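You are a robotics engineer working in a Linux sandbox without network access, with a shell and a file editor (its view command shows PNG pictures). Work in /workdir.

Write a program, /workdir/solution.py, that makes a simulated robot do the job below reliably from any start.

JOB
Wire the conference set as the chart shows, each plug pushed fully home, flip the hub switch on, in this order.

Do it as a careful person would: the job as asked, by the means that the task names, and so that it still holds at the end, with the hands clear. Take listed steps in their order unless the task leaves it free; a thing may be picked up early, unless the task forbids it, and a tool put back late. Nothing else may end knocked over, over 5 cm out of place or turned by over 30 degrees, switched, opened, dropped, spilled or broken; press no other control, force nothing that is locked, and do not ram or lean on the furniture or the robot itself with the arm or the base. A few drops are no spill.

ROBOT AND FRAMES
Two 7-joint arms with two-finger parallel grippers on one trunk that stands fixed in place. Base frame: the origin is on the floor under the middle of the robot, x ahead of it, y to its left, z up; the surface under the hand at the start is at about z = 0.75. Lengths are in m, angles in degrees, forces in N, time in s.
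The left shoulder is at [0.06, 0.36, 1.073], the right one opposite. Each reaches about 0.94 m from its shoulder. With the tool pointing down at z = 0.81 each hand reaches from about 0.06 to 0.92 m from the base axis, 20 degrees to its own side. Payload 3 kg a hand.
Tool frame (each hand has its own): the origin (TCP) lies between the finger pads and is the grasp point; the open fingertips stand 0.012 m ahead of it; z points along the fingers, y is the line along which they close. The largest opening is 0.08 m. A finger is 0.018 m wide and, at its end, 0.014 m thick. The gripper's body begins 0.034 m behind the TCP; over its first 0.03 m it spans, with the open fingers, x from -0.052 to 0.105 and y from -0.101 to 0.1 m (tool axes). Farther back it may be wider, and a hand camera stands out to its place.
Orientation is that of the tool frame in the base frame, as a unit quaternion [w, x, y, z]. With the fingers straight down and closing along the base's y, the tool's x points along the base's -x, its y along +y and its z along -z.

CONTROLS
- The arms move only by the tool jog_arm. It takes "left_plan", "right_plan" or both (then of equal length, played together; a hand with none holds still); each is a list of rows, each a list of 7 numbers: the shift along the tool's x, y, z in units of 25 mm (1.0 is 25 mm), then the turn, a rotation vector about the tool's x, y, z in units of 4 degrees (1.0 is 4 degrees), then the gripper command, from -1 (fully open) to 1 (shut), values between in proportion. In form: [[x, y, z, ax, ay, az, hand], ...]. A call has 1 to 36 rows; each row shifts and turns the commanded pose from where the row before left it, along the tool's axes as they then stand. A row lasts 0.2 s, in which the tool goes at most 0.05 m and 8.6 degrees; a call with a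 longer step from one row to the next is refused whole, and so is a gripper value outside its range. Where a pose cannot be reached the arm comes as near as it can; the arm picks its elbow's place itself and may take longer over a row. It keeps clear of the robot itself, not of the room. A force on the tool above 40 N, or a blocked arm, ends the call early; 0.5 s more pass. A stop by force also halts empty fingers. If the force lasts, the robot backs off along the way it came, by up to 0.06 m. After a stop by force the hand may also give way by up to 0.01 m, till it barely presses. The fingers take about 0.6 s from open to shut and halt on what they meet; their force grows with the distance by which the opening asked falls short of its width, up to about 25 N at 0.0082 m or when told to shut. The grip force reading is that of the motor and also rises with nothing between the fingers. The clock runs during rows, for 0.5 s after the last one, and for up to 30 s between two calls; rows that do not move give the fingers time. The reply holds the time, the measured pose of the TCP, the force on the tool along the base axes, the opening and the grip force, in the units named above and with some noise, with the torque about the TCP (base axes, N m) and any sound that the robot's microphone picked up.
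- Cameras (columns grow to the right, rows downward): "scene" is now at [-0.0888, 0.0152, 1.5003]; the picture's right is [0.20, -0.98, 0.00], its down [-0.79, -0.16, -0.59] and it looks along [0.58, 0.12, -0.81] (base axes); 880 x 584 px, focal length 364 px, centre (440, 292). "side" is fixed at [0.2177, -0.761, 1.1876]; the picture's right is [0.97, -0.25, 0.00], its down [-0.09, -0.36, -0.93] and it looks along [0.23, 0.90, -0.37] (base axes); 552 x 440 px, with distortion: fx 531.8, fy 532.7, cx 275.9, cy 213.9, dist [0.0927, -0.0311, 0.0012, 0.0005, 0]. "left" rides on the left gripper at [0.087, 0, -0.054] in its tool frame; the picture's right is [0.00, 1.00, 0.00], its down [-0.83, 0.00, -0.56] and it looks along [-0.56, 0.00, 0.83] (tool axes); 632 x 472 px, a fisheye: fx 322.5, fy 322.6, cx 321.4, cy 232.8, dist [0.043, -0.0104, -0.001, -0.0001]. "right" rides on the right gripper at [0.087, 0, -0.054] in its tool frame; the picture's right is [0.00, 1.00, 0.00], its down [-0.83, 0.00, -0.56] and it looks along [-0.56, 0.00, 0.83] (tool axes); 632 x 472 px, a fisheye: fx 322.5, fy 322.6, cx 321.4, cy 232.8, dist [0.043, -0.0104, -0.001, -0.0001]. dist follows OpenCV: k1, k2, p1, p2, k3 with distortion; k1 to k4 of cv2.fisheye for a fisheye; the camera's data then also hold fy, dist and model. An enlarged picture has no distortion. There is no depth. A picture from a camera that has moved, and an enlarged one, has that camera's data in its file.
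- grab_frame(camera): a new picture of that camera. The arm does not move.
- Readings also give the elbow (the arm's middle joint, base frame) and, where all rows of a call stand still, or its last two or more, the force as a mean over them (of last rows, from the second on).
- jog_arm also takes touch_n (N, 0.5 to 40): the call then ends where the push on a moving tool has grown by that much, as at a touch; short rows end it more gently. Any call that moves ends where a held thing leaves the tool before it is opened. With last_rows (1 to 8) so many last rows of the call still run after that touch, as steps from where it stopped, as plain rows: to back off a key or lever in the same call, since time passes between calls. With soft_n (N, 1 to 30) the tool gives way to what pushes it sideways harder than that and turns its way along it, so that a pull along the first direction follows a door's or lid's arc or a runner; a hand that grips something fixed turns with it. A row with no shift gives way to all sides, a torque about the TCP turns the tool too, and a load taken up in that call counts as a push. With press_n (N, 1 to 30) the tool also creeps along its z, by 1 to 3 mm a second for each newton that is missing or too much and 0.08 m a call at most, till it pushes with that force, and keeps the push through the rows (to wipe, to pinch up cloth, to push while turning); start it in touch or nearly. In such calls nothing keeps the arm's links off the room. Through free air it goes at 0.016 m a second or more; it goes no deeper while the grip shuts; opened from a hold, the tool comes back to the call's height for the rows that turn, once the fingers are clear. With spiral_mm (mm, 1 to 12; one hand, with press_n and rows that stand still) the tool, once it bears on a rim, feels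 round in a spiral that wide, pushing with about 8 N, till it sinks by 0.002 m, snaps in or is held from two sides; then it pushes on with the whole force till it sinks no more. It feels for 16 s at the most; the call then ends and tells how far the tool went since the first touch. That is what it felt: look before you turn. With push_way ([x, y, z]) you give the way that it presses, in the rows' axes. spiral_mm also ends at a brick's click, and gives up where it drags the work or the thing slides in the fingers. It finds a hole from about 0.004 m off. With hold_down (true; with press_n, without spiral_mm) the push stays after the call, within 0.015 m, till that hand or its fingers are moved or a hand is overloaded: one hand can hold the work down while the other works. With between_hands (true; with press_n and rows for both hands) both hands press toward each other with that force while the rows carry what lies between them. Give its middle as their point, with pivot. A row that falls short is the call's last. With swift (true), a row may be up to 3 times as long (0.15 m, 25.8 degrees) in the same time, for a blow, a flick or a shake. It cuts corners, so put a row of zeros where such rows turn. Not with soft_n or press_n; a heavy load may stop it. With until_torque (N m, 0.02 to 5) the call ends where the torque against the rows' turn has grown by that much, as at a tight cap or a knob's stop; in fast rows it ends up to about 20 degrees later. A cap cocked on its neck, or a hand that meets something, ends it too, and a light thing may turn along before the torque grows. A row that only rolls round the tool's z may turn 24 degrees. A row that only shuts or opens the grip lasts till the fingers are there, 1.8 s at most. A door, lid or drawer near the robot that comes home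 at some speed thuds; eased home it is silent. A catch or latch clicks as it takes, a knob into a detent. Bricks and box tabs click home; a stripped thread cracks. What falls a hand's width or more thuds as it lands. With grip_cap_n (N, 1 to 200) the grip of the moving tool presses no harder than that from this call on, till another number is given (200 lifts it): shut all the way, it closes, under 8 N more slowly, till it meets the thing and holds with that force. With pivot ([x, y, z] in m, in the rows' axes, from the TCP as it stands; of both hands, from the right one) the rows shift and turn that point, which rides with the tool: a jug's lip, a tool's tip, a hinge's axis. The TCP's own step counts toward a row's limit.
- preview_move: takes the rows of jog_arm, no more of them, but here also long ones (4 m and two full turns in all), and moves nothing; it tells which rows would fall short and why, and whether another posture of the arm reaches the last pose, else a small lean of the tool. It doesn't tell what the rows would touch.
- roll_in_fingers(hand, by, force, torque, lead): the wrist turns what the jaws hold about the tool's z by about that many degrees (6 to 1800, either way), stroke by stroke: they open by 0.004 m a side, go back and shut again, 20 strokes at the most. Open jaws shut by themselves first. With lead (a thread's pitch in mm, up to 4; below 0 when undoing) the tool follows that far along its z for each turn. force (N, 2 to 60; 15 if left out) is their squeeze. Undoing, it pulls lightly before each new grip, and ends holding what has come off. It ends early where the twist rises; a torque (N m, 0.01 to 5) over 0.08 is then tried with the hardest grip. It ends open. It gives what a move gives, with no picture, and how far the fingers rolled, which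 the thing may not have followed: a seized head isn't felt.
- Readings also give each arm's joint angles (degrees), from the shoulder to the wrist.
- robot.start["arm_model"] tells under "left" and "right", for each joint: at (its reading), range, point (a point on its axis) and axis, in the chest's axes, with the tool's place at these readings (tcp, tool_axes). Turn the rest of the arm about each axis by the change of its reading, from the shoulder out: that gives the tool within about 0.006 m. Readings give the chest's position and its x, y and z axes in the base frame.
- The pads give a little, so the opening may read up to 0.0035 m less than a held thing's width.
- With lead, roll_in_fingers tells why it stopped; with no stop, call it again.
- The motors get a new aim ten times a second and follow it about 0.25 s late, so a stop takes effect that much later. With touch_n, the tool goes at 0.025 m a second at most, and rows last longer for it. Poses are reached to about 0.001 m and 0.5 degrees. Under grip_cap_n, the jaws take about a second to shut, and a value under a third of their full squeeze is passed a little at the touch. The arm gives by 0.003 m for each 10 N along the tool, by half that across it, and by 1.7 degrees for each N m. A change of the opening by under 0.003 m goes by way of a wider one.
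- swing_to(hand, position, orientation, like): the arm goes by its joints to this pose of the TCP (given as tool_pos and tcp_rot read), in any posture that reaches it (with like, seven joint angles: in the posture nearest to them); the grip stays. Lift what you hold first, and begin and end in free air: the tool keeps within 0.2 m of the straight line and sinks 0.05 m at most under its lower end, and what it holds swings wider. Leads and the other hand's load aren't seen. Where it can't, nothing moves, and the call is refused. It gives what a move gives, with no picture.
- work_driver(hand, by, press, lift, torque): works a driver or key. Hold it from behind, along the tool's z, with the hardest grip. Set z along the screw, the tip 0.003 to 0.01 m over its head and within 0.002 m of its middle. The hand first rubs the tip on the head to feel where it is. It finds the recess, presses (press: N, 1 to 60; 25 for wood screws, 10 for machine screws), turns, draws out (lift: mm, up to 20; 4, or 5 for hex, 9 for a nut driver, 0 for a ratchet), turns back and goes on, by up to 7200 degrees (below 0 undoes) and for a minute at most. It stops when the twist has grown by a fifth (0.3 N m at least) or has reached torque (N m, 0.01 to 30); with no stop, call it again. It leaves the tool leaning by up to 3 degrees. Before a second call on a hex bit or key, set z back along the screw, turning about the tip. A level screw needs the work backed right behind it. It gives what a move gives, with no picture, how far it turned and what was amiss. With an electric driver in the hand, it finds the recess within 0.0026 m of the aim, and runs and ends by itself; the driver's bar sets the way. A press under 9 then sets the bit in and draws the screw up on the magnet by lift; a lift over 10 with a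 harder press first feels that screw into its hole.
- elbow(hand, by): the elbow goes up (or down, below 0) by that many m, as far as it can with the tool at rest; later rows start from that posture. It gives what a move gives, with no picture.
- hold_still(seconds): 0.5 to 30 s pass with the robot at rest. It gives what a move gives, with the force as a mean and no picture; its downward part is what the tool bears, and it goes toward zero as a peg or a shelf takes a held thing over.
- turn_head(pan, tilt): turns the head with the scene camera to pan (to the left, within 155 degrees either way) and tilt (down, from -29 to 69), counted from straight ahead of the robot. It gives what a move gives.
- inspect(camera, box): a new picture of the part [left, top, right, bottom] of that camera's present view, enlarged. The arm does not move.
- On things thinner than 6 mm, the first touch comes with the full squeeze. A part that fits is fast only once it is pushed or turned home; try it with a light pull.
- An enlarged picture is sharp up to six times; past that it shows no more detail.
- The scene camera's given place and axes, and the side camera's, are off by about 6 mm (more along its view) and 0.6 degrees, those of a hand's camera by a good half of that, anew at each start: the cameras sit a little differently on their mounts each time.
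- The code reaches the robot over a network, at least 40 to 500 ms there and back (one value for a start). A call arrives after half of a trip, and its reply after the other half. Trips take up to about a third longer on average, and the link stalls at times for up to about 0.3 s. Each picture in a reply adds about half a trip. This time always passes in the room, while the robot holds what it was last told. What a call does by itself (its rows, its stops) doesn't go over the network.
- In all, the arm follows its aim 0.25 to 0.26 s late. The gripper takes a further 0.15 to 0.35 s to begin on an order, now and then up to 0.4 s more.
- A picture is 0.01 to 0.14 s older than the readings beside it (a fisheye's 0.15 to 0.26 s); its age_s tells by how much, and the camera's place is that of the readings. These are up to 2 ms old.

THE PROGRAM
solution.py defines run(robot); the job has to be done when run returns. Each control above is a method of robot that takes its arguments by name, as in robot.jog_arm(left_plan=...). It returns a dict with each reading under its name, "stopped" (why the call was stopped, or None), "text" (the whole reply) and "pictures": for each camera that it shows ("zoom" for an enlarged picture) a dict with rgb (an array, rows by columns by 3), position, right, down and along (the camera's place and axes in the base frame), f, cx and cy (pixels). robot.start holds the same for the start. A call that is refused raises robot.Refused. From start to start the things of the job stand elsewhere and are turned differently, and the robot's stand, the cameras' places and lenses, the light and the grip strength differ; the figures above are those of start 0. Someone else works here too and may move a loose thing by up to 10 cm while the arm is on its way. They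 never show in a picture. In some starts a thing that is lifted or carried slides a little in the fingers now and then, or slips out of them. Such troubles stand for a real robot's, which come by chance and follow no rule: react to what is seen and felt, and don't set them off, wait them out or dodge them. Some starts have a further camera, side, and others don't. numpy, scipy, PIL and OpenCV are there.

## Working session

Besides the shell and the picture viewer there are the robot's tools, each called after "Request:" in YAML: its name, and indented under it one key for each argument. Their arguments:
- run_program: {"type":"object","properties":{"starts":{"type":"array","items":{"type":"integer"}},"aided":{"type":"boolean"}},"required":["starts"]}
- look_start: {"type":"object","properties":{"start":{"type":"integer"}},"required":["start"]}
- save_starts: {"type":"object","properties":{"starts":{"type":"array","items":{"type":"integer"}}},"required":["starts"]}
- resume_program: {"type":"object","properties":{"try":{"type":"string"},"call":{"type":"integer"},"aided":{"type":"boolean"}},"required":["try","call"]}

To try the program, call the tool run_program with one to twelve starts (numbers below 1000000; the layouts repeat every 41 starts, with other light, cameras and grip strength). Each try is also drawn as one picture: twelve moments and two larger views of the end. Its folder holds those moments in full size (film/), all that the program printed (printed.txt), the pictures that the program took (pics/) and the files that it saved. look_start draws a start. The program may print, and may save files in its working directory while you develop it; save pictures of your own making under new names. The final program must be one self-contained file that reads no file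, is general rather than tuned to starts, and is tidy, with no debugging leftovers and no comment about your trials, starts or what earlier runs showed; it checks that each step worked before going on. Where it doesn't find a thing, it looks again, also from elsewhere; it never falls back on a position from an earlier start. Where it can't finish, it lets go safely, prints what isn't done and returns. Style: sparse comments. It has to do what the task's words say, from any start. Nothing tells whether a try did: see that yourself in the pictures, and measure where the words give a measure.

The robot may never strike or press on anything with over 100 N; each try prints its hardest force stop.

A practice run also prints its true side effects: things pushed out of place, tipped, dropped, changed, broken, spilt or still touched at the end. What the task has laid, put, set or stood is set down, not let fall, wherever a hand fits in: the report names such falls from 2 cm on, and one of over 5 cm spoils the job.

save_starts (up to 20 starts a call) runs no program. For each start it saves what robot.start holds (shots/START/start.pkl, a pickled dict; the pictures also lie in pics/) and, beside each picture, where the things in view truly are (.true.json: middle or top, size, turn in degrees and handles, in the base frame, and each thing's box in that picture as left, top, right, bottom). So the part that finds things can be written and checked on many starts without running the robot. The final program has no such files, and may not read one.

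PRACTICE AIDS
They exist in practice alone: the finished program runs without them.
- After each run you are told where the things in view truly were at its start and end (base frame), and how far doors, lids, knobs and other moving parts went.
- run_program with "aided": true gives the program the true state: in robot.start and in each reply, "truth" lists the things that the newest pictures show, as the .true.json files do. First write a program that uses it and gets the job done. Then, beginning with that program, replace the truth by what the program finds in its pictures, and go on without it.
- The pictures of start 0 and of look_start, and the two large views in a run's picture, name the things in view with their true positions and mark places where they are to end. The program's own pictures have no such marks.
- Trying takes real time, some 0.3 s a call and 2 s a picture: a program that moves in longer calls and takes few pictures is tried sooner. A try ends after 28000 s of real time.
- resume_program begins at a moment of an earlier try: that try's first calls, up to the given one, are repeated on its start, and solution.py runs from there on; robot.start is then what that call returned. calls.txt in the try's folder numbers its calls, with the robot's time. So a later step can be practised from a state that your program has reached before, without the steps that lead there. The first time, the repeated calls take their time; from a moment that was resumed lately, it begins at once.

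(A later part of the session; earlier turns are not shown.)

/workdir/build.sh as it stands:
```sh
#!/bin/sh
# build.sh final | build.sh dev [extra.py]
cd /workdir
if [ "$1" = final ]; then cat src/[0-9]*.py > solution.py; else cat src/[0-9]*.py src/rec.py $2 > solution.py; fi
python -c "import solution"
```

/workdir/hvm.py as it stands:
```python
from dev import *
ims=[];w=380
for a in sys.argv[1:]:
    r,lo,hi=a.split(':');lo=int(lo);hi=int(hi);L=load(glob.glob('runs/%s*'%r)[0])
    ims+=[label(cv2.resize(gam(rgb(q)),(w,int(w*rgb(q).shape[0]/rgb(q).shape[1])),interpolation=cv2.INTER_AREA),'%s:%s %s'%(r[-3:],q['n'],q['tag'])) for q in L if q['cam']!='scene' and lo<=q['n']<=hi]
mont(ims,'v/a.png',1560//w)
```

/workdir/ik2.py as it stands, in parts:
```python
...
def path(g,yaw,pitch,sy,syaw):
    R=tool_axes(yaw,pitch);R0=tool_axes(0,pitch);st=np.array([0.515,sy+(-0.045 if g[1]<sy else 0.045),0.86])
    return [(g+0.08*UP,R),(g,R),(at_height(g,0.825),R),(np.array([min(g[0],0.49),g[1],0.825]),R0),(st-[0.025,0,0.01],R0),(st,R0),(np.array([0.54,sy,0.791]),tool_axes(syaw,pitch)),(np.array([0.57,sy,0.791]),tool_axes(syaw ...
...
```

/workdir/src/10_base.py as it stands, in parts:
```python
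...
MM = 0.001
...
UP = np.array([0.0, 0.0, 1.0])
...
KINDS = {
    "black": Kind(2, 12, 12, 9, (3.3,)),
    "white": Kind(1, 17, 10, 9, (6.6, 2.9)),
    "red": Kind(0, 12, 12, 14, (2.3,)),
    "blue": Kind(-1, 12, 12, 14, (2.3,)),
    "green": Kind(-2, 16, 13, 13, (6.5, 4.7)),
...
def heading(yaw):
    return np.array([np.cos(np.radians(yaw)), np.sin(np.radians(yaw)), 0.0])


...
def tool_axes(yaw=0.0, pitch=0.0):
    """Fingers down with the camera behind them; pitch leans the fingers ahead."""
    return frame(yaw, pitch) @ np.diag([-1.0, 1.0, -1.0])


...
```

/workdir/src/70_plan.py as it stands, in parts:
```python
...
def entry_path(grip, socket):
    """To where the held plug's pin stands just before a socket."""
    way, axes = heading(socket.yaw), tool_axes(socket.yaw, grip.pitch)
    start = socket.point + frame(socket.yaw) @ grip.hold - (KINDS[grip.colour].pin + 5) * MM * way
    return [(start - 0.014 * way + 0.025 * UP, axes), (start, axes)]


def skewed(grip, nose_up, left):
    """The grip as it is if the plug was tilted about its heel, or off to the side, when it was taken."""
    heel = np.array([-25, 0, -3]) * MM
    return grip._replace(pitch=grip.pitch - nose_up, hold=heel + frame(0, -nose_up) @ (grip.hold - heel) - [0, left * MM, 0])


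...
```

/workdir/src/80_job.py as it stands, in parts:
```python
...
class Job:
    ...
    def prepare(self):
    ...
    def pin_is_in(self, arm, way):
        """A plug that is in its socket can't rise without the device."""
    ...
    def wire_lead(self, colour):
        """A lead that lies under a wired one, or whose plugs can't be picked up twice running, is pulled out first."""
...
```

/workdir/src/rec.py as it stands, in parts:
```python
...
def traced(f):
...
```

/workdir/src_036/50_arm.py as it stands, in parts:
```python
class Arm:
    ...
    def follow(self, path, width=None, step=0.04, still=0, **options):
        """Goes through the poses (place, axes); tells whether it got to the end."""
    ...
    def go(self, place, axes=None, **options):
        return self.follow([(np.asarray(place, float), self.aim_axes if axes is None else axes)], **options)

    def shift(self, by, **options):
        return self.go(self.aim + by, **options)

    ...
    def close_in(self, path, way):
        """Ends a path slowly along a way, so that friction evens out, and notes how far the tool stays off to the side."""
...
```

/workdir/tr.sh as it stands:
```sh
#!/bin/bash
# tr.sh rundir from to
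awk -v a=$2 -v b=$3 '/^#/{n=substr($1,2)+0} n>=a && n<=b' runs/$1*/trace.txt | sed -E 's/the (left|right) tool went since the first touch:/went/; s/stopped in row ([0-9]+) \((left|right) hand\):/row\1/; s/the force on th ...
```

Request:
run_program:
  starts: [129,141,123,124,125,126,128,130,131,132]

```text
start 129: the program ran to its end; ended at 663 s after 309 calls; force stops 1, the hardest at 40 N; side effects: none; picture: runs/037_start129/film.png
truly, at the start (base frame, m): black lead middle [0.294, 0.327, 0.752]; black plug middle [0.429, 0.37, 0.756], turned -87.0 degrees; black plug middle [0.43, 0.296, 0.756], turned -87.0 degrees; white lead middle [0.402, -0.029, 0.752]; white plug middle [0.541, -0.046, 0.755], turned -110.0 degrees; white plug middle [0.513, -0.111, 0.755], turned -111.0 degrees; red lead middle [0.356, 0.038, 0.754]; red plug middle [0.497, 0.091, 0.756], turned -79.0 degrees; red plug middle [0.483, 0.04, 0.756], turned -74.0 degrees; blue lead middle [0.379, 0.259, 0.753]; blue plug middle [0.52, 0.251, 0.756], turned -107.0 degrees; blue plug middle [0.499, 0.182, 0.756], turned -107.0 degrees; green lead middle [0.383, -0.202, 0.752]; green plug middle [0.523, -0.226, 0.756], turned -115.0 degrees; green plug middle [0.493, -0.292, 0.756], turned -115.0 degrees; hub switch middle [0.61, 0.058, 0.814], slid to 0.0 (shut 0.0, open 0.012)
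truly, at the end (base frame, m): black lead middle [0.514, 0.344, 0.772]; black plug middle [0.576, 0.512, 0.781], turned 90.0 degrees; black plug middle [0.577, 0.182, 0.78], turned 87.0 degrees; white lead middle [0.403, 0.178, 0.753]; white plug middle [0.451, 0.314, 0.755], turned -54.0 degrees; white plug middle [0.575, 0.147, 0.77], turned -99.0 degrees; red lead middle [0.449, 0.198, 0.761]; red plug middle [0.581, 0.28, 0.782], turned -90.0 degrees; red plug middle [0.581, 0.105, 0.782], turned -90.0 degrees; blue lead middle [0.447, 0.002, 0.762]; blue plug middle [0.581, 0.067, 0.782], turned -90.0 degrees; blue plug middle [0.581, -0.067, 0.782], turned -90.0 degrees; green lead middle [0.383, -0.202, 0.752]; green plug middle [0.523, -0.226, 0.756], turned -115.0 degrees; green plug middle [0.493, -0.292, 0.756], turned -115.0 degrees; hub switch middle [0.63, 0.051, 0.814], slid to 0.0 (shut 0.0, open 0.012)
truly, parts that move: hub switch slides from 0 (shut) to 12 (open) mm: 0 at the start, 0 to 0 on the way, 0 at the end
18:red .in | push_by_boot red86/4.8 press_home red87/4.6 press_home red89/4.4 [RESNAP 61 red] press_home 73:red in | 96:pull-blu 107:blu~relay lay_down 123:blu in | tilt-12 134:blu- tilt-12 140:blu- 155:pull-blu 165:blu in | REFUSED 174 swing_to it found no way there; nothing moved
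REFUSED 175 swing_to it found no way there; nothing moved
REFUSED 176 swing_to it found no way there; nothing moved
190:pull-bla 197:bla- 207:bla in | 218:bla- 224:bla- [STOP 232 set_fingers  limit at 40 ] 239:pull-bla 249:bla in | 271:pull-whi 282:whi .in | [STOP 294 push_by_boot the held thing left the tool; the commanded p] push_by_boot whi32/4.4 press_home ABORT
clock 663.2 calls 306

start 141: the program ran to its end; ended at 739 s after 375 calls; force stops 0; side effects: none; picture: runs/037_start141/film.png
truly, at the start (base frame, m): black lead middle [0.285, 0.274, 0.751]; black plug middle [0.419, 0.319, 0.756], turned -86.0 degrees; black plug middle [0.42, 0.25, 0.756], turned -90.0 degrees; white lead middle [0.397, -0.14, 0.752]; white plug middle [0.529, -0.094, 0.755], turned -86.0 degrees; white plug middle [0.535, -0.166, 0.755], turned -86.0 degrees; red lead middle [0.375, 0.05, 0.752]; red plug middle [0.516, 0.059, 0.756], turned -101.0 degrees; red plug middle [0.503, -0.012, 0.756], turned -101.0 degrees; blue lead middle [0.32, 0.209, 0.752]; blue plug middle [0.459, 0.179, 0.756], turned -116.0 degrees; blue plug middle [0.426, 0.115, 0.756], turned -117.0 degrees; green lead middle [0.381, -0.319, 0.752]; green plug middle [0.51, -0.26, 0.756], turned -80.0 degrees; green plug middle [0.522, -0.331, 0.756], turned -80.0 degrees; hub switch middle [0.629, -0.041, 0.814], slid to 0.0 (shut 0.0, open 0.012)
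truly, at the end (base frame, m): black lead middle [0.456, 0.239, 0.764]; black plug middle [0.558, 0.399, 0.782], turned -88.0 degrees; black plug middle [0.579, 0.089, 0.782], turned -90.0 degrees; white lead middle [0.454, 0.169, 0.766]; white plug middle [0.578, 0.285, 0.782], turned -88.0 degrees; white plug middle [0.579, 0.051, 0.782], turned -90.0 degrees; red lead middle [0.448, 0.093, 0.762]; red plug middle [0.581, 0.184, 0.782], turned -88.0 degrees; red plug middle [0.581, 0.013, 0.782], turned -90.0 degrees; blue lead middle [0.446, -0.088, 0.762]; blue plug middle [0.581, -0.026, 0.782], turned -90.0 degrees; blue plug middle [0.578, -0.165, 0.782], turned -84.0 degrees; green lead middle [0.454, -0.19, 0.764]; green plug middle [0.581, -0.064, 0.782], turned -90.0 degrees; green plug middle [0.576, -0.317, 0.782], turned -87.0 degrees; hub switch middle [0.63, -0.054, 0.814], slid to 0.012 (shut 0.0, open 0.012)
truly, parts that move: hub switch slides from 0 (shut) to 12 (open) mm: 0 at the start, 0 to 12 on the way, 12 at the end
18:red in | 34:red in | 58:pull-blu 71:blu~relay lay_down 89:blu in | 105:blu in | 120:bla in | 135:bla in | 157:pull-whi 169:whi- 180:whi- 198:pull-whi 209:whi~relay lay_down 225:whi in | 237:whi- 245:whi- 261:pull-whi 271:whi in | 286:gre in | 302:gre~relay lay_down 319:gre~relay lay_down 335:gre in | bla46/0.0 whi85/0.6 red89/0.3 bla44/-0.2 whi80/0.0 red90/0.1 blu89/0.2 gre85/-0.1 blu86/0.1 gre82/0.1 All ten plugs are home and the hub is switched on.
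clock 739.1 calls 375

start 123: the program ran to its end; ended at 471 s after 246 calls; force stops 0; side effects: none; picture: runs/037_start123/film.png
truly, at the start (base frame, m): black lead middle [0.341, 0.447, 0.752]; black plug middle [0.475, 0.407, 0.756], turned -121.0 degrees; black plug middle [0.438, 0.345, 0.756], turned -121.0 degrees; white lead middle [0.318, 0.041, 0.752]; white plug middle [0.44, 0.12, 0.755], turned -71.0 degrees; white plug middle [0.458, 0.026, 0.755], turned -82.0 degrees; red lead middle [0.39, 0.138, 0.753]; red plug middle [0.529, 0.139, 0.756], turned -99.0 degrees; red plug middle [0.517, 0.069, 0.756], turned -103.0 degrees; blue lead middle [0.372, 0.285, 0.752]; blue plug middle [0.509, 0.321, 0.756], turned -90.0 degrees; blue plug middle [0.509, 0.249, 0.756], turned -90.0 degrees; green lead middle [0.328, -0.248, 0.752]; green plug middle [0.436, -0.156, 0.756], turned -64.0 degrees; green plug middle [0.467, -0.221, 0.756], turned -64.0 degrees; hub switch middle [0.614, 0.053, 0.814], slid to 0.0 (shut 0.0, open 0.012)
truly, at the end (base frame, m): black lead middle [0.464, 0.344, 0.764]; black plug middle [0.579, 0.5, 0.782], turned -90.0 degrees; black plug middle [0.574, 0.185, 0.782], turned -93.0 degrees; white lead middle [0.452, 0.277, 0.765]; white plug middle [0.576, 0.407, 0.782], turned -84.0 degrees; white plug middle [0.572, 0.147, 0.782], turned -93.0 degrees; red lead middle [0.444, 0.195, 0.763]; red plug middle [0.58, 0.289, 0.782], turned -89.0 degrees; red plug middle [0.573, 0.109, 0.782], turned -93.0 degrees; blue lead middle [0.442, 0.002, 0.764]; blue plug middle [0.571, 0.071, 0.782], turned -93.0 degrees; blue plug middle [0.581, -0.077, 0.782], turned -91.0 degrees; green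 lead middle [0.448, -0.084, 0.763]; green plug middle [0.568, 0.033, 0.782], turned -93.0 degrees; green plug middle [0.58, -0.201, 0.782], turned -89.0 degrees; hub switch middle [0.618, 0.041, 0.814], slid to 0.012 (shut 0.0, open 0.012)
truly, parts that move: hub switch slides from 0 (shut) to 12 (open) mm: 0 at the start, 0 to 12 on the way, 12 at the end
18:red in | 35:red in | fetch_block 75:bla in | 91:bla in | 106:whi in | 122:whi in | 138:gre in | 154:gre in | 178:pull-blu 190:blu in | 206:blu in | bla54/-0.0 whi84/0.7 red88/-0.0 bla47/0.1 whi85/-0.3 red88/-0.2 blu87/-0.1 gre83/-0.2 blu87/-0.3 gre83/-0.1 All ten plugs are home and the hub is switched on.
clock 470.7 calls 246

start 124: the program ran to its end; ended at 488 s after 256 calls; force stops 0; side effects: none; picture: runs/037_start124/film.png
truly, at the start (base frame, m): black lead middle [0.358, 0.415, 0.752]; black plug middle [0.493, 0.451, 0.756], turned -90.0 degrees; black plug middle [0.493, 0.379, 0.756], turned -90.0 degrees; white lead middle [0.362, -0.149, 0.753]; white plug middle [0.454, -0.046, 0.755], turned -59.0 degrees; white plug middle [0.496, -0.107, 0.755], turned -58.0 degrees; red lead middle [0.391, -0.065, 0.752]; red plug middle [0.504, 0.021, 0.756], turned -67.0 degrees; red plug middle [0.531, -0.045, 0.756], turned -67.0 degrees; blue lead middle [0.33, 0.125, 0.752]; blue plug middle [0.419, 0.236, 0.756], turned -53.0 degrees; blue plug middle [0.462, 0.178, 0.756], turned -53.0 degrees; green lead middle [0.295, -0.194, 0.753]; green plug middle [0.435, -0.211, 0.757], turned -111.0 degrees; green plug middle [0.408, -0.279, 0.756], turned -112.0 degrees; hub switch middle [0.62, 0.003, 0.814], slid to 0.0 (shut 0.0, open 0.012)
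truly, at the end (base frame, m): black lead middle [0.459, 0.281, 0.764]; black plug middle [0.573, 0.45, 0.782], turned -71.0 degrees; black plug middle [0.571, 0.133, 0.782], turned -90.0 degrees; white lead middle [0.452, 0.229, 0.765]; white plug middle [0.576, 0.349, 0.782], turned -94.0 degrees; white plug middle [0.571, 0.095, 0.782], turned -91.0 degrees; red lead middle [0.444, 0.119, 0.761]; red plug middle [0.577, 0.225, 0.782], turned -80.0 degrees; red plug middle [0.573, 0.057, 0.782], turned -90.0 degrees; blue lead middle [0.442, -0.039, 0.764]; blue plug middle [0.573, 0.019, 0.782], turned -90.0 degrees; blue plug middle [0.581, -0.102, 0.782], turned -90.0 degrees; green lead middle [0.445, -0.138, 0.763]; green plug middle [0.572, -0.019, 0.782], turned -90.0 degrees; green plug middle [0.57, -0.26, 0.782], turned -91.0 degrees; hub switch middle [0.621, -0.009, 0.814], slid to 0.012 (shut 0.0, open 0.012)
truly, parts that move: hub switch slides from 0 (shut) to 12 (open) mm: 0 at the start, 0 to 12 on the way, 12 at the end
19:red in | 36:red in | 52:bla in | 67:bla in | 90:pull-whi 101:whi in | 117:whi~relay lay_down 133:whi in | 149:gre in | 165:gre in | 188:pull-blu 199:blu in | 215:blu in | bla38/-0.1 whi87/0.1 red85/0.2 bla47/0.1 whi83/0.2 red90/0.2 blu89/0.1 gre85/0.0 blu89/0.2 gre84/0.2 All ten plugs are home and the hub is switched on.
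clock 487.7 calls 256

start 125: the program ran to its end; ended at 817 s after 394 calls; force stops 1, the hardest at 40 N; side effects: none; picture: runs/037_start125/film.png
truly, at the start (base frame, m): black lead middle [0.344, 0.359, 0.752]; black plug middle [0.477, 0.4, 0.756], turned -88.0 degrees; black plug middle [0.48, 0.328, 0.756], turned -88.0 degrees; white lead middle [0.358, -0.125, 0.752]; white plug middle [0.495, -0.096, 0.755], turned -93.0 degrees; white plug middle [0.491, -0.168, 0.755], turned -93.0 degrees; red lead middle [0.36, 0.027, 0.753]; red plug middle [0.496, 0.067, 0.756], turned -88.0 degrees; red plug middle [0.498, -0.005, 0.756], turned -89.0 degrees; blue lead middle [0.333, 0.114, 0.753]; blue plug middle [0.448, 0.198, 0.756], turned -68.0 degrees; blue plug middle [0.473, 0.13, 0.756], turned -68.0 degrees; green lead middle [0.302, -0.366, 0.752]; green plug middle [0.406, -0.27, 0.756], turned -62.0 degrees; green plug middle [0.44, -0.333, 0.756], turned -62.0 degrees; hub switch middle [0.611, -0.038, 0.814], slid to 0.0 (shut 0.0, open 0.012)
truly, at the end (base frame, m): black lead middle [0.461, 0.253, 0.764]; black plug middle [0.579, 0.408, 0.782], turned -90.0 degrees; black plug middle [0.567, 0.093, 0.782], turned -92.0 degrees; white lead middle [0.448, 0.192, 0.765]; white plug middle [0.575, 0.306, 0.782], turned -96.0 degrees; white plug middle [0.565, 0.055, 0.782], turned -92.0 degrees; red lead middle [0.442, 0.1, 0.762]; red plug middle [0.58, 0.198, 0.782], turned -88.0 degrees; red plug middle [0.567, 0.017, 0.782], turned -92.0 degrees; blue lead middle [0.439, -0.096, 0.764]; blue plug middle [0.566, -0.021, 0.782], turned -92.0 degrees; blue plug middle [0.581, -0.166, 0.782], turned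 -91.0 degrees; green lead middle [0.44, -0.18, 0.763]; green plug middle [0.564, -0.059, 0.782], turned -92.0 degrees; green plug middle [0.567, -0.309, 0.782], turned -93.0 degrees; hub switch middle [0.613, -0.05, 0.814], slid to 0.012 (shut 0.0, open 0.012)
truly, parts that move: hub switch slides from 0 (shut) to 12 (open) mm: 0 at the start, 0 to 12 on the way, 12 at the end
18:red in | 34:red in | 49:bla in | 64:bla in | 80:whi in | 96:whi in | 112:gre in | 127:gre~relay lay_down 143:gre in | 165:pull-blu 172:blu- 178:blu- 195:pull-blu 206:blu- 216:blu- 233:pull-blu 244:blu- 254:blu- 272:pull-blu bla50/-0.1 whi86/0.1 red89/0.2 bla44/0.1 whi79/0.1 red88/0.2 gre84/1.2 press_home gre83/0.5 [STOP 309 set_fingers  limit at 40 ] 318:pull-blu 329:blu in | 345:blu .in | push_by_boot bla51/-0.2 whi86/0.1 red88/0.2 bla44/-0.0 whi81/0.0 red89/-0.0 blu89/0.2 gre85/0.3 blu89/0.0 gre83/0.3 All ten plugs are home and the hub is switched on.
clock 816.6 calls 394

start 126: the program ran to its end; ended at 429 s after 220 calls; force stops 0; side effects: none; picture: runs/037_start126/film.png
truly, at the start (base frame, m): black lead middle [0.351, 0.347, 0.752]; black plug middle [0.486, 0.31, 0.756], turned -120.0 degrees; black plug middle [0.45, 0.248, 0.756], turned -120.0 degrees; white lead middle [0.369, -0.249, 0.752]; white plug middle [0.473, -0.156, 0.755], turned -63.0 degrees; white plug middle [0.505, -0.221, 0.755], turned -63.0 degrees; red lead middle [0.4, 0.003, 0.752]; red plug middle [0.541, 0.024, 0.756], turned -96.0 degrees; red plug middle [0.533, -0.048, 0.756], turned -96.0 degrees; blue lead middle [0.363, 0.157, 0.752]; blue plug middle [0.503, 0.176, 0.756], turned -97.0 degrees; blue plug middle [0.494, 0.105, 0.756], turned -97.0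 degrees; green lead middle [0.381, -0.384, 0.752]; green plug middle [0.482, -0.284, 0.756], turned -60.0 degrees; green plug middle [0.518, -0.347, 0.756], turned -60.0 degrees; hub switch middle [0.629, -0.041, 0.814], slid to 0.0 (shut 0.0, open 0.012)
truly, at the end (base frame, m): black lead middle [0.46, 0.229, 0.764]; black plug middle [0.574, 0.385, 0.782], turned -78.0 degrees; black plug middle [0.579, 0.089, 0.782], turned -90.0 degrees; white lead middle [0.455, 0.174, 0.765]; white plug middle [0.579, 0.297, 0.781], turned -89.0 degrees; white plug middle [0.579, 0.05, 0.782], turned -90.0 degrees; red lead middle [0.449, 0.103, 0.763]; red plug middle [0.58, 0.198, 0.782], turned -91.0 degrees; red plug middle [0.581, 0.013, 0.782], turned -90.0 degrees; blue lead middle [0.447, -0.102, 0.763]; blue plug middle [0.581, -0.025, 0.781], turned -90.0 degrees; blue plug middle [0.581, -0.167, 0.782], turned -92.0 degrees; green lead middle [0.453, -0.179, 0.763]; green plug middle [0.581, -0.063, 0.782], turned -90.0 degrees; green plug middle [0.579, -0.296, 0.782], turned -87.0 degrees; hub switch middle [0.63, -0.053, 0.814], slid to 0.012 (shut 0.0, open 0.012)
truly, parts that move: hub switch slides from 0 (shut) to 12 (open) mm: 0 at the start, 0 to 12 on the way, 12 at the end
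19:red in | 34:red in | 49:bla in | 64:bla in | 80:whi in | 96:whi in | 112:gre in | 130:gre in | 152:pull-blu 164:blu in | 180:blu in | bla46/0.1 whi89/0.4 red90/0.3 bla48/-0.1 whi85/0.2 red90/0.1 blu88/0.3 gre85/-0.2 blu87/0.2 gre83/0.0 All ten plugs are home and the hub is switched on.
clock 429.0 calls 220

start 128: the program ran to its end; ended at 430 s after 220 calls; force stops 0; side effects: none; picture: runs/037_start128/film.png
truly, at the start (base frame, m): black lead middle [0.3, 0.285, 0.752]; black plug middle [0.417, 0.363, 0.756], turned -71.0 degrees; black plug middle [0.44, 0.295, 0.756], turned -71.0 degrees; white lead middle [0.321, -0.116, 0.752]; white plug middle [0.456, -0.077, 0.755], turned -89.0 degrees; white plug middle [0.457, -0.149, 0.755], turned -89.0 degrees; red lead middle [0.385, 0.01, 0.752]; red plug middle [0.524, 0.036, 0.756], turned -94.0 degrees; red plug middle [0.519, -0.036, 0.756], turned -90.0 degrees; blue lead middle [0.346, 0.029, 0.754]; blue plug middle [0.437, 0.138, 0.756], turned -58.0 degrees; blue plug middle [0.478, 0.078, 0.756], turned -60.0 degrees; green lead middle [0.383, -0.362, 0.752]; green plug middle [0.48, -0.259, 0.756], turned -58.0 degrees; green plug middle [0.518, -0.319, 0.756], turned -58.0 degrees; hub switch middle [0.617, -0.048, 0.814], slid to 0.0 (shut 0.0, open 0.012)
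truly, at the end (base frame, m): black lead middle [0.464, 0.239, 0.764]; black plug middle [0.579, 0.398, 0.782], turned -90.0 degrees; black plug middle [0.571, 0.081, 0.782], turned -88.0 degrees; white lead middle [0.451, 0.168, 0.765]; white plug middle [0.578, 0.285, 0.782], turned -91.0 degrees; white plug middle [0.572, 0.043, 0.782], turned -89.0 degrees; red lead middle [0.445, 0.092, 0.762]; red plug middle [0.577, 0.191, 0.782], turned -99.0 degrees; red plug middle [0.575, 0.005, 0.782], turned -89.0 degrees; blue lead middle [0.445, -0.107, 0.765]; blue plug middle [0.576, -0.033, 0.782], turned -89.0 degrees; blue plug middle [0.581, -0.171, 0.782], turned -92.0 degrees; green lead middle [0.444, -0.182, 0.763]; green plug middle [0.576, -0.071, 0.782], turned -89.0 degrees; green plug middle [0.568, -0.295, 0.782], turned -87.0 degrees; hub switch middle [0.625, -0.06, 0.814], slid to 0.012 (shut 0.0, open 0.012)
truly, parts that move: hub switch slides from 0 (shut) to 12 (open) mm: 0 at the start, 0 to 12 on the way, 12 at the end
19:red in | 35:red in | 51:bla in | 67:bla in | 82:whi in | 98:whi in | 114:gre in | 129:gre in | 152:pull-blu 163:blu in | 179:blu in | bla47/0.1 whi86/0.2 red86/0.3 bla44/0.4 whi79/0.0 red89/0.5 blu89/0.4 gre85/0.1 blu88/0.4 gre84/0.1 All ten plugs are home and the hub is switched on.
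clock 429.8 calls 220

start 130: the program ran to its end; ended at 552 s after 251 calls; force stops 0; side effects: none; picture: runs/037_start130/film.png
truly, at the start (base frame, m): black lead middle [0.304, 0.274, 0.752]; black plug middle [0.427, 0.342, 0.756], turned -76.0 degrees; black plug middle [0.444, 0.272, 0.756], turned -76.0 degrees; white lead middle [0.383, -0.13, 0.753]; white plug middle [0.52, -0.14, 0.755], turned -108.0 degrees; white plug middle [0.501, -0.209, 0.755], turned -109.0 degrees; red lead middle [0.371, -0.028, 0.754]; red plug middle [0.51, 0.01, 0.756], turned -91.0 degrees; red plug middle [0.506, -0.06, 0.756], turned -88.0 degrees; blue lead middle [0.335, 0.077, 0.753]; blue plug middle [0.442, 0.173, 0.756], turned -63.0 degrees; blue plug middle [0.47, 0.107, 0.756], turned -65.0 degrees; green lead middle [0.338, -0.267, 0.752]; green plug middle [0.476, -0.299, 0.756], turned -118.0 degrees; green plug middle [0.442, -0.363, 0.756], turned -118.0 degrees; hub switch middle [0.613, -0.032, 0.814], slid to 0.0 (shut 0.0, open 0.012)
truly, at the end (base frame, m): black lead middle [0.457, 0.254, 0.763]; black plug middle [0.579, 0.407, 0.782], turned -90.0 degrees; black plug middle [0.559, 0.096, 0.782], turned -88.0 degrees; white lead middle [0.445, 0.172, 0.783]; white plug middle [0.576, 0.309, 0.782], turned -85.0 degrees; white plug middle [0.56, 0.057, 0.782], turned -87.0 degrees; red lead middle [0.449, 0.124, 0.779]; red plug middle [0.581, 0.2, 0.782], turned -90.0 degrees; red plug middle [0.565, 0.02, 0.782], turned -88.0 degrees; blue lead middle [0.439, -0.1, 0.764]; blue plug middle [0.567, -0.018, 0.782], turned -88.0 degrees; blue plug middle [0.58, -0.161, 0.782], turned -94.0 degrees; green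 lead middle [0.447, -0.175, 0.763]; green plug middle [0.568, -0.056, 0.782], turned -87.0 degrees; green plug middle [0.581, -0.291, 0.782], turned -91.0 degrees; hub switch middle [0.616, -0.044, 0.814], slid to 0.012 (shut 0.0, open 0.012)
truly, parts that move: hub switch slides from 0 (shut) to 12 (open) mm: 0 at the start, 0 to 12 on the way, 12 at the end
18:red in | 33:red in | fetch_block 67:bla in | 83:bla in | 105:pull-whi 116:whi in | 132:whi in | 148:gre in | 164:gre in | 186:pull-blu 196:blu in | 211:blu in | bla45/-0.2 whi85/0.4 red89/0.1 bla43/-0.0 whi86/0.9 red88/0.0 blu88/0.1 gre84/0.1 blu87/0.2 gre84/0.1 All ten plugs are home and the hub is switched on.
clock 551.6 calls 251

start 131: the program ran to its end; ended at 506 s after 232 calls; force stops 0; side effects: none; picture: runs/037_start131/film.png
truly, at the start (base frame, m): black lead middle [0.345, 0.395, 0.752]; black plug middle [0.482, 0.367, 0.756], turned -116.0 degrees; black plug middle [0.45, 0.302, 0.756], turned -117.0 degrees; white lead middle [0.342, -0.085, 0.752]; white plug middle [0.479, -0.061, 0.755], turned -95.0 degrees; white plug middle [0.473, -0.133, 0.755], turned -95.0 degrees; red lead middle [0.367, 0.053, 0.752]; red plug middle [0.507, 0.079, 0.756], turned -94.0 degrees; red plug middle [0.501, 0.007, 0.756], turned -94.0 degrees; blue lead middle [0.313, 0.19, 0.752]; blue plug middle [0.454, 0.179, 0.756], turned -109.0 degrees; blue plug middle [0.431, 0.111, 0.756], turned -109.0 degrees; green lead middle [0.303, -0.321, 0.752]; green plug middle [0.422, -0.245, 0.756], turned -72.0 degrees; green plug middle [0.444, -0.313, 0.756], turned -72.0 degrees; hub switch middle [0.617, -0.033, 0.814], slid to 0.0 (shut 0.0, open 0.012)
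truly, at the end (base frame, m): black lead middle [0.465, 0.261, 0.764]; black plug middle [0.576, 0.413, 0.782], turned -97.0 degrees; black plug middle [0.577, 0.1, 0.782], turned -93.0 degrees; white lead middle [0.453, 0.189, 0.765]; white plug middle [0.578, 0.308, 0.782], turned -88.0 degrees; white plug middle [0.575, 0.062, 0.782], turned -94.0 degrees; red lead middle [0.443, 0.106, 0.762]; red plug middle [0.579, 0.19, 0.782], turned -86.0 degrees; red plug middle [0.575, 0.024, 0.782], turned -94.0 degrees; blue lead middle [0.44, -0.068, 0.764]; blue plug middle [0.573, -0.014, 0.782], turned -94.0 degrees; blue plug middle [0.575, -0.147, 0.782], turned -108.0 degrees; green lead middle [0.452, -0.182, 0.763]; green plug middle [0.57, -0.052, 0.782], turned -93.0 degrees; green plug middle [0.581, -0.307, 0.782], turned -90.0 degrees; hub switch middle [0.619, -0.045, 0.814], slid to 0.012 (shut 0.0, open 0.012)
truly, parts that move: hub switch slides from 0 (shut) to 12 (open) mm: 0 at the start, 0 to 12 on the way, 12 at the end
19:red in | 35:red in | 50:bla in | 65:bla in | 80:whi in | 95:whi in | 111:gre~relay lay_down 127:gre in | 142:gre in | 166:pull-blu 177:blu in | 192:blu in | bla50/-0.0 whi84/0.1 red87/0.4 bla49/0.2 whi83/0.0 red87/-0.0 blu87/0.2 gre84/-0.0 blu84/0.1 gre86/-0.1 All ten plugs are home and the hub is switched on.
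clock 506.3 calls 232

start 132: the program ran to its end; ended at 529 s after 268 calls; force stops 0; side effects: none; picture: runs/037_start132/film.png
truly, at the start (base frame, m): black lead middle [0.326, 0.382, 0.752]; black plug middle [0.466, 0.383, 0.756], turned -104.0 degrees; black plug middle [0.448, 0.314, 0.756], turned -104.0 degrees; white lead middle [0.275, -0.092, 0.752]; white plug middle [0.384, -0.012, 0.755], turned -67.0 degrees; white plug middle [0.419, -0.076, 0.755], turned -70.0 degrees; red lead middle [0.341, -0.025, 0.754]; red plug middle [0.456, 0.023, 0.756], turned -87.0 degrees; red plug middle [0.497, -0.041, 0.756], turned -83.0 degrees; blue lead middle [0.383, 0.075, 0.752]; blue plug middle [0.502, 0.153, 0.756], turned -71.0 degrees; blue plug middle [0.524, 0.084, 0.756], turned -72.0 degrees; green lead middle [0.362, -0.305, 0.752]; green plug middle [0.503, -0.303, 0.756], turned -104.0 degrees; green plug middle [0.486, -0.373, 0.756], turned -104.0 degrees; hub switch middle [0.629, -0.041, 0.814], slid to 0.0 (shut 0.0, open 0.012)
truly, at the end (base frame, m): black lead middle [0.464, 0.24, 0.764]; black plug middle [0.574, 0.404, 0.782], turned -78.0 degrees; black plug middle [0.579, 0.089, 0.782], turned -90.0 degrees; white lead middle [0.454, 0.17, 0.765]; white plug middle [0.578, 0.282, 0.782], turned -89.0 degrees; white plug middle [0.579, 0.051, 0.782], turned -90.0 degrees; red lead middle [0.449, 0.09, 0.762]; red plug middle [0.581, 0.187, 0.782], turned -91.0 degrees; red plug middle [0.581, 0.013, 0.782], turned -90.0 degrees; blue lead middle [0.446, -0.077, 0.764]; blue plug middle [0.581, -0.025, 0.782], turned -90.0 degrees; blue plug middle [0.581, -0.146, 0.782], turned -91.0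 degrees; green lead middle [0.455, -0.185, 0.763]; green plug middle [0.581, -0.063, 0.782], turned -90.0 degrees; green plug middle [0.581, -0.3, 0.782], turned -90.0 degrees; hub switch middle [0.63, -0.053, 0.814], slid to 0.012 (shut 0.0, open 0.012)
truly, parts that move: hub switch slides from 0 (shut) to 12 (open) mm: 0 at the start, 0 to 12 on the way, 12 at the end
19:red in | 35:red in | 50:bla in | 65:bla in | 89:pull-whi 101:whi in | 117:whi in | 132:gre in | 147:gre~relay lay_down 163:gre .in | push_by_boot 192:pull-blu 203:blu in | 219:blu in | bla45/0.1 whi86/0.1 red90/0.5 bla48/-0.1 whi84/-0.0 red90/-0.1 blu90/0.0 gre86/0.1 blu89/0.1 gre83/1.2 press_home All ten plugs are home and the hub is switched on.
clock 528.7 calls 268
```

```bash
cd /workdir; ./tr.sh 037_start129 274 300 | grep -v "rest\|hover"; echo; ./tr.sh 037_start129 231 233;  ./tr.sh 037_start125 308 310; python hvm.py 037_start129:276:300
```

```text
 > bench 275 plugged 6 empty 6 [0, 2, 0, 0, 2]
 > best_grip white hub Grip(l [455. 234.] yaw 22 p0 roll 0 style (False, 0, 0) hold [-18. 0. 7.3])
 > fit_plug white S([458. 235.6] 21.0 0.81)
 > best_grip white hub Grip(l [454. 234.] yaw 21 p0 roll 0 style (False, 0, 0) hold [-18. 0. 7.3])
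#279 612.6 l set_fingers [454.9 234. 779.1] F [0.1, -0.5, 0.0] w 0.0272 
#280 614.9 l set_fingers [454.2 233.8 763.3] F [-0.6, 0.4, 0.2] w 0.0272 
#281 616.1 l pick_up [454.4 233.9 763.2] F [-0.1, -0.8, 0.2] w 0.0165 
#282 618.1 l pick_up [454.2 233.8 825. ] F [-0.7, 0.6, -0.3] w 0.0159 
 > pick_up white hub Grip(l [454. 234.] yaw 21 p0 roll 0 style (False, 0, 0) hold [-18. 0. 7.7])
#283 619.9 l sight_socket [519.8 199.4 873. ] F [0.0, 0.6, -0.7] w 0.0159 [ 14 10 5 140 -1 30 20] e321 
 > find_socket white S([584.7 153.5] -7.1 0.99)
#285 622.8 l push_in [552.4 156.7 790. ] F [-0.6, -0.5, 0.8] w 0.0159 
#286 625.6 l push_in [563.6 156.4 788.1] F [-0.9, 0.7, -0.3] w 0.0159 touch
#287 627.2 l push_in [565. 156.2 788.6] F [0.2, 0.6, -2.6] w 0.0159 touch
#288 629.4 l pin_is_in [563.7 156.6 793.9] F [-0.1, 0.3, -5.0] w 0.0159 
#289 630.6 l pin_is_in [565.2 156.2 793.5] F [-4.6, 0.7, 5.2] w 0.0159 
 > pin_is_in True
 > push_in Grip(l [454. 234.] yaw 21 p0 roll 0 style (False, 0, 0) hold [-18. 0. 7.7])
#290 632.8 l push_by_boot [565.2 156.2 793.6] F [-0.1, -0.4, 0.0] w 0.0226 
#291 634.0 l push_by_boot [541. 159.4 785.5] F [-1.3, 0.7, -0.1] w 0.0226 
#292 635.5 l push_by_boot [541.9 159.6 785.7] F [0.4, 0.0, 0.5] w 0.0067 
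#293 637.7 l push_by_boot [543.7 158.8 781.4] F [-1.5, 1.2, 2.1] w 0.0066 touch
#294 642.0 l push_by_boot [556.8 155.2 774.4] F [-4.4, 0.0, 4.5] w 0.0003 row19 the held thing left the tool
 > push_by_boot None
#295 644.5 l let_go [554.4 152.8 776.9] F [-3.2, -4.7, 1.7] w 0.0229 
#296 646.9 l let_go [512.4 161.5 978.5] F [0.1, 0.1, 0.5] w 0.0241 
#298 652.1 r is_home [623.1 155. 995.1] F [-0.4, 0.2, 1.5] w 0.0697 
 > fit_seated_plug white S([590.1 168. ] -5.6 0.32)
 > fit_front S([594.5 167.5] 0.1 0.60)
 > boot_grip white hub Grip(r [548. 168.] yaw 0 p0 roll 0 style None hold None)

#231 480.2 l set_fingers [394.7 353.5 778.7] F [1.0, 0.0, -0.2] w 0.0144 
#232 483.0 l set_fingers [395.8 354. 762.4] F [0.3, 0.6, -0.3] w 0.0144 row12 LIMIT 40 N 
#233 483.9 l set_fingers [395.8 354. 762.4] F [0.5, 0.0, -0.4] w 0.0144 
#308 643.5 l set_fingers [263.1 -73.5 777.7] F [-0.6, -0.2, 0.3] w 0.0138 
#309 646.2 l set_fingers [263.5 -74. 762.6] F [0.5, 0.0, 0.6] w 0.0138 row11 LIMIT 40 N 
#310 647.1 l set_fingers [263.5 -74. 762.6] F [-0.1, -0.3, -0.5] w 0.0138 
```

View /workdir/v/a.png

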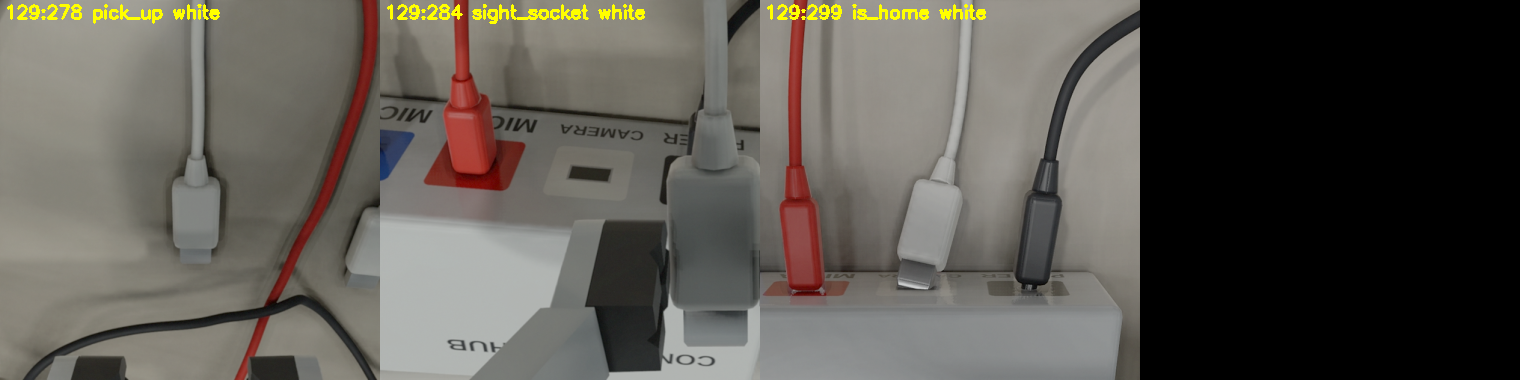

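```bash
cd /workdir && ./tr.sh 037_start129 13 62 | grep -v "rest\|hover\|set_fingers\|let_go\|boot_grip\|is_home" | cut -c1-130; ./tr.sh 036_start88 13 25 | grep "fit_plug\|find_socket\|push_in" | cut -c1-130; python hvm.py 037_start129:13:58
```

```text
 > fit_plug red S([494.5 91.1] 10.5 0.88)
 > best_grip red device Grip(l [485. 89.] yaw 10 p14 roll 0 style (False, 14, 0) hold [-24. 0. 7.9])
#17 24.5 l pick_up [484.9 88.4 764.8] F [0.7, 0.3, 0.2] w 0.0112 
#18 26.3 l pick_up [484. 88.3 825.1] F [-1.5, -0.7, -0.1] w 0.0112 
 > pick_up red device Grip(l [485. 88.] yaw 10 p14 roll 0 style (False, 14, 0) hold [-24. 0. 8.8])
#19 29.0 l sight_socket [512.3 253.9 879.5] F [0.4, 0.7, 0.2] w 0.0109 [ 22 4 -10 153 -14 10 26] e332 
 > find_socket red S([576.3 298.6] -11.4 1.00)
#21 32.0 l push_in [533.5 306.2 791.4] F [0.4, -0.2, -0.5] w 0.0109 
#22 36.1 l push_in [557.9 303. 789. ] F [-2.3, -1.7, -2.5] w 0.0109 touch
#23 37.7 l push_in [559.4 301.7 789.5] F [-3.6, -0.3, -2.5] w 0.0113 touch
#24 40.0 l pin_is_in [558.9 302.9 795.3] F [-0.9, 0.0, -4.1] w 0.0112 
#25 41.3 l pin_is_in [559.1 302.3 790.5] F [-4.9, 0.0, -1.7] w 0.0112 
 > pin_is_in True
 > push_in Grip(l [485. 88.] yaw 10 p14 roll 0 style (False, 14, 0) hold [-24. 0. 8.8])
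#26 43.5 l push_by_boot [559.1 302.3 790.5] F [0.1, 0.3, -0.5] w 0.018 
#27 44.7 l push_by_boot [540.2 305.5 785.1] F [0.1, -0.6, -0.4] w 0.018 
#28 46.0 l push_by_boot [539. 305.2 785.2] F [0.1, -0.8, -0.4] w 0.0056 
#29 47.9 l push_by_boot [541. 304.3 784.5] F [-2.3, -1.3, -0.4] w 0.0056 touch
#30 50.6 l push_by_boot [542.7 302.2 783.3] F [-3.2, -0.5, 3.4] w 0.0061 touch
 > push_by_boot None
 > fit_seated_plug red S([583.7 292.2] -8.4 0.86)
 > fit_front S([588.5 291.5] -7.9 0.83)
#40 67.6 l press_home [539.8 298.3 786.2] F [1.4, -0.5, 0.3] w 0.0055 
#41 70.3 l press_home [541.8 296.2 785.4] F [-3.2, -2.2, 0.0] w 0.0054 touch
 > press_home red device False
 > fit_seated_plug red S([585.2 287.2] -5.4 0.87)
 > fit_front S([589.8 286.8] -5.0 0.81)
#50 84.3 l press_home [543.5 290.8 786. ] F [1.2, 0.0, 0.0] w 0.0061 
#51 87.0 l press_home [546. 287. 784.4] F [-3.3, -1.6, 2.2] w 0.0062 touch
 > press_home red device False
 > fit_seated_plug red S([587.6 281.8] -1.5 0.89)
 > fit_front S([592. 281.7] -1.4 0.80)
#60 101.6 l press_home [545.8 283.1 786.3] F [0.7, -0.3, 0.0] w 0.0057 
#61 104.4 l press_home [550.5 281.8 785.5] F [-1.7, -1.4, 1.4] w 0.0058 heard: snap touch
 > fit_plug red S([496.1 91.1] 10.5 0.89)
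 > find_socket red S([577.5 299.2] -11.4 0.99)
#22 40.3 l push_in [537. 306.3 789.4] F [-0.1, -0.3, 0.3] w 0.0111 
#23 43.7 l push_in [553.4 303.8 788.9] F [-1.0, -1.1, 0.7] w 0.0111 touch
#24 46.6 l push_in [563.4 301. 789.1] F [-4.3, -1.6, -0.5] w 0.0111 touch
```

View /workdir/v/a.png

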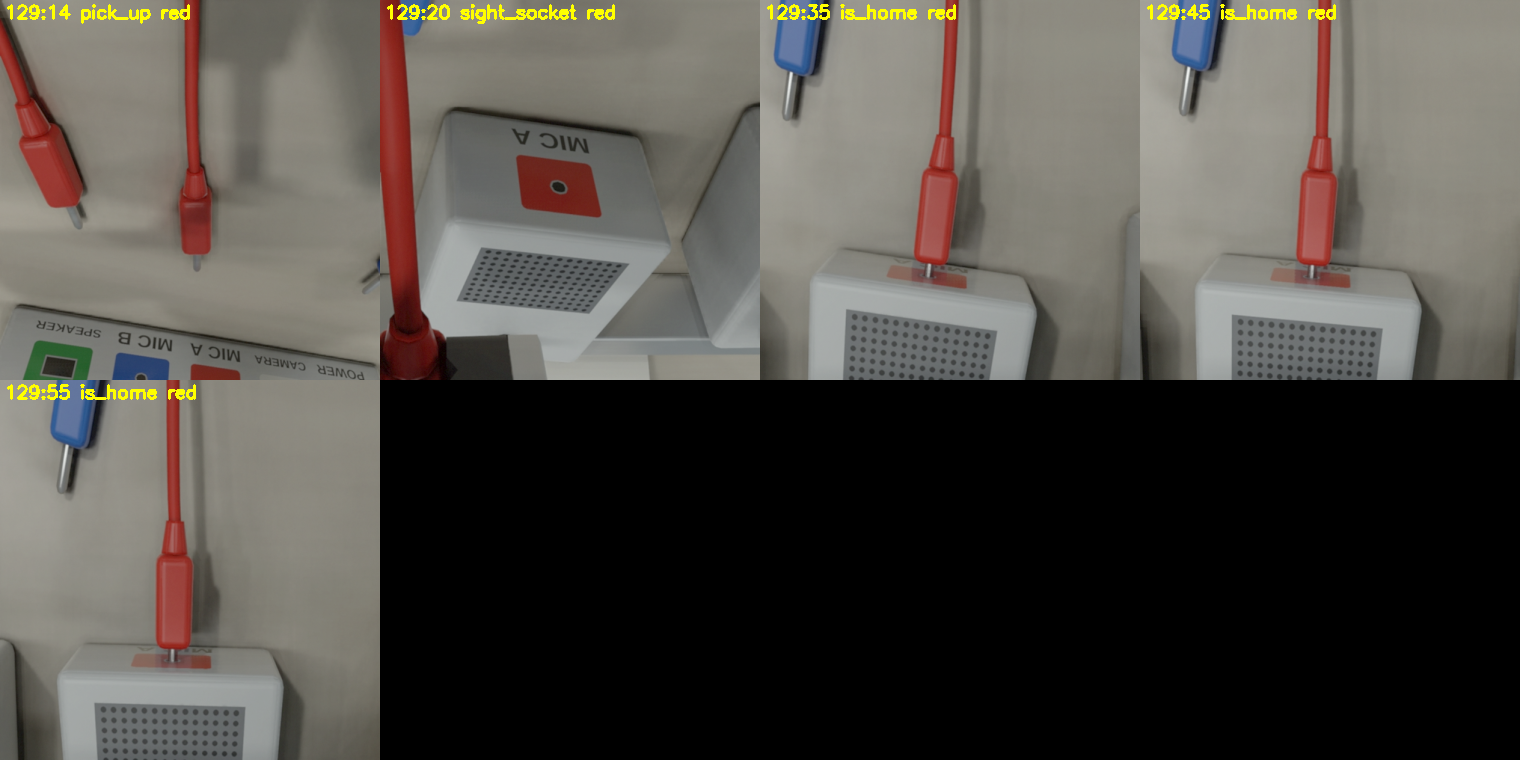

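```bash
cd /workdir && cat > src/x8.py <<'E'

RNG=np.random.default_rng(1)
def pose_txt(arm):
    a=arm.axes;return '%s y%.1f p%.1f r%.1f F%s'%((arm.position*1000).round(1),np.degrees(np.arctan2(-a[0,1],a[1,1])),np.degrees(np.arcsin(-a[2,0])),np.degrees(a[2,1]),arm.force)
def push_in(self, grip, socket, feeling):
    arm=grip.arm
    e=(float(RNG.choice([-5,-4,4,5])),float(RNG.choice([-4,0,4]))) if (grip.colour,'device') not in self.missed and (grip.colour,'hub') not in self.missed and len(self.bench.plugged) else (0,0)
    socket=socket._replace(yaw=socket.yaw+e[1]);way=heading(socket.yaw)
    arm.snapped=False
    trial=skewed(grip,e[0],0);path=entry_path(trial,socket);place,axes=path[-1]
    arm.close_in(path,way)
    stroke=[(place + far * way, axes) for far in (MM, self.bench.rear + 0.02 - place[0])]
    arm.follow(stroke, step=0.002, touch_n=15)
    print('\n',grip.colour,e,'yaw %.0f'%socket.yaw,'snap' if arm.snapped else 'JAM '+pose_txt(arm),end=' ')
    for k in range(2):
        if not arm.snapped:
            arm.follow([],still=12,press_n=14,soft_n=1.5,push_way=(arm.aim_axes.T@way).tolist());arm.aim,arm.aim_axes=arm.position,arm.axes
            print('\n    soft','snap' if arm.snapped else 'no',pose_txt(arm),end=' ')
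    if self.pin_is_in(arm, way): return grip
    arm.shift(-(KINDS[grip.colour].pin + 8) * MM * way, step=0.005)
    arm.go(arm.aim + 0.04 * UP - 0.01 * way, tool_axes(socket.yaw, grip.pitch), step=0.02)
Job.push_in=traced(push_in)
def dev_work(job):
    job.prepare()
    for c in ('red','green','white','black'): job.wire_lead(c)
LIMIT_BAD=4
E
./build.sh dev src/x8.py
```

```text
(no output)
```

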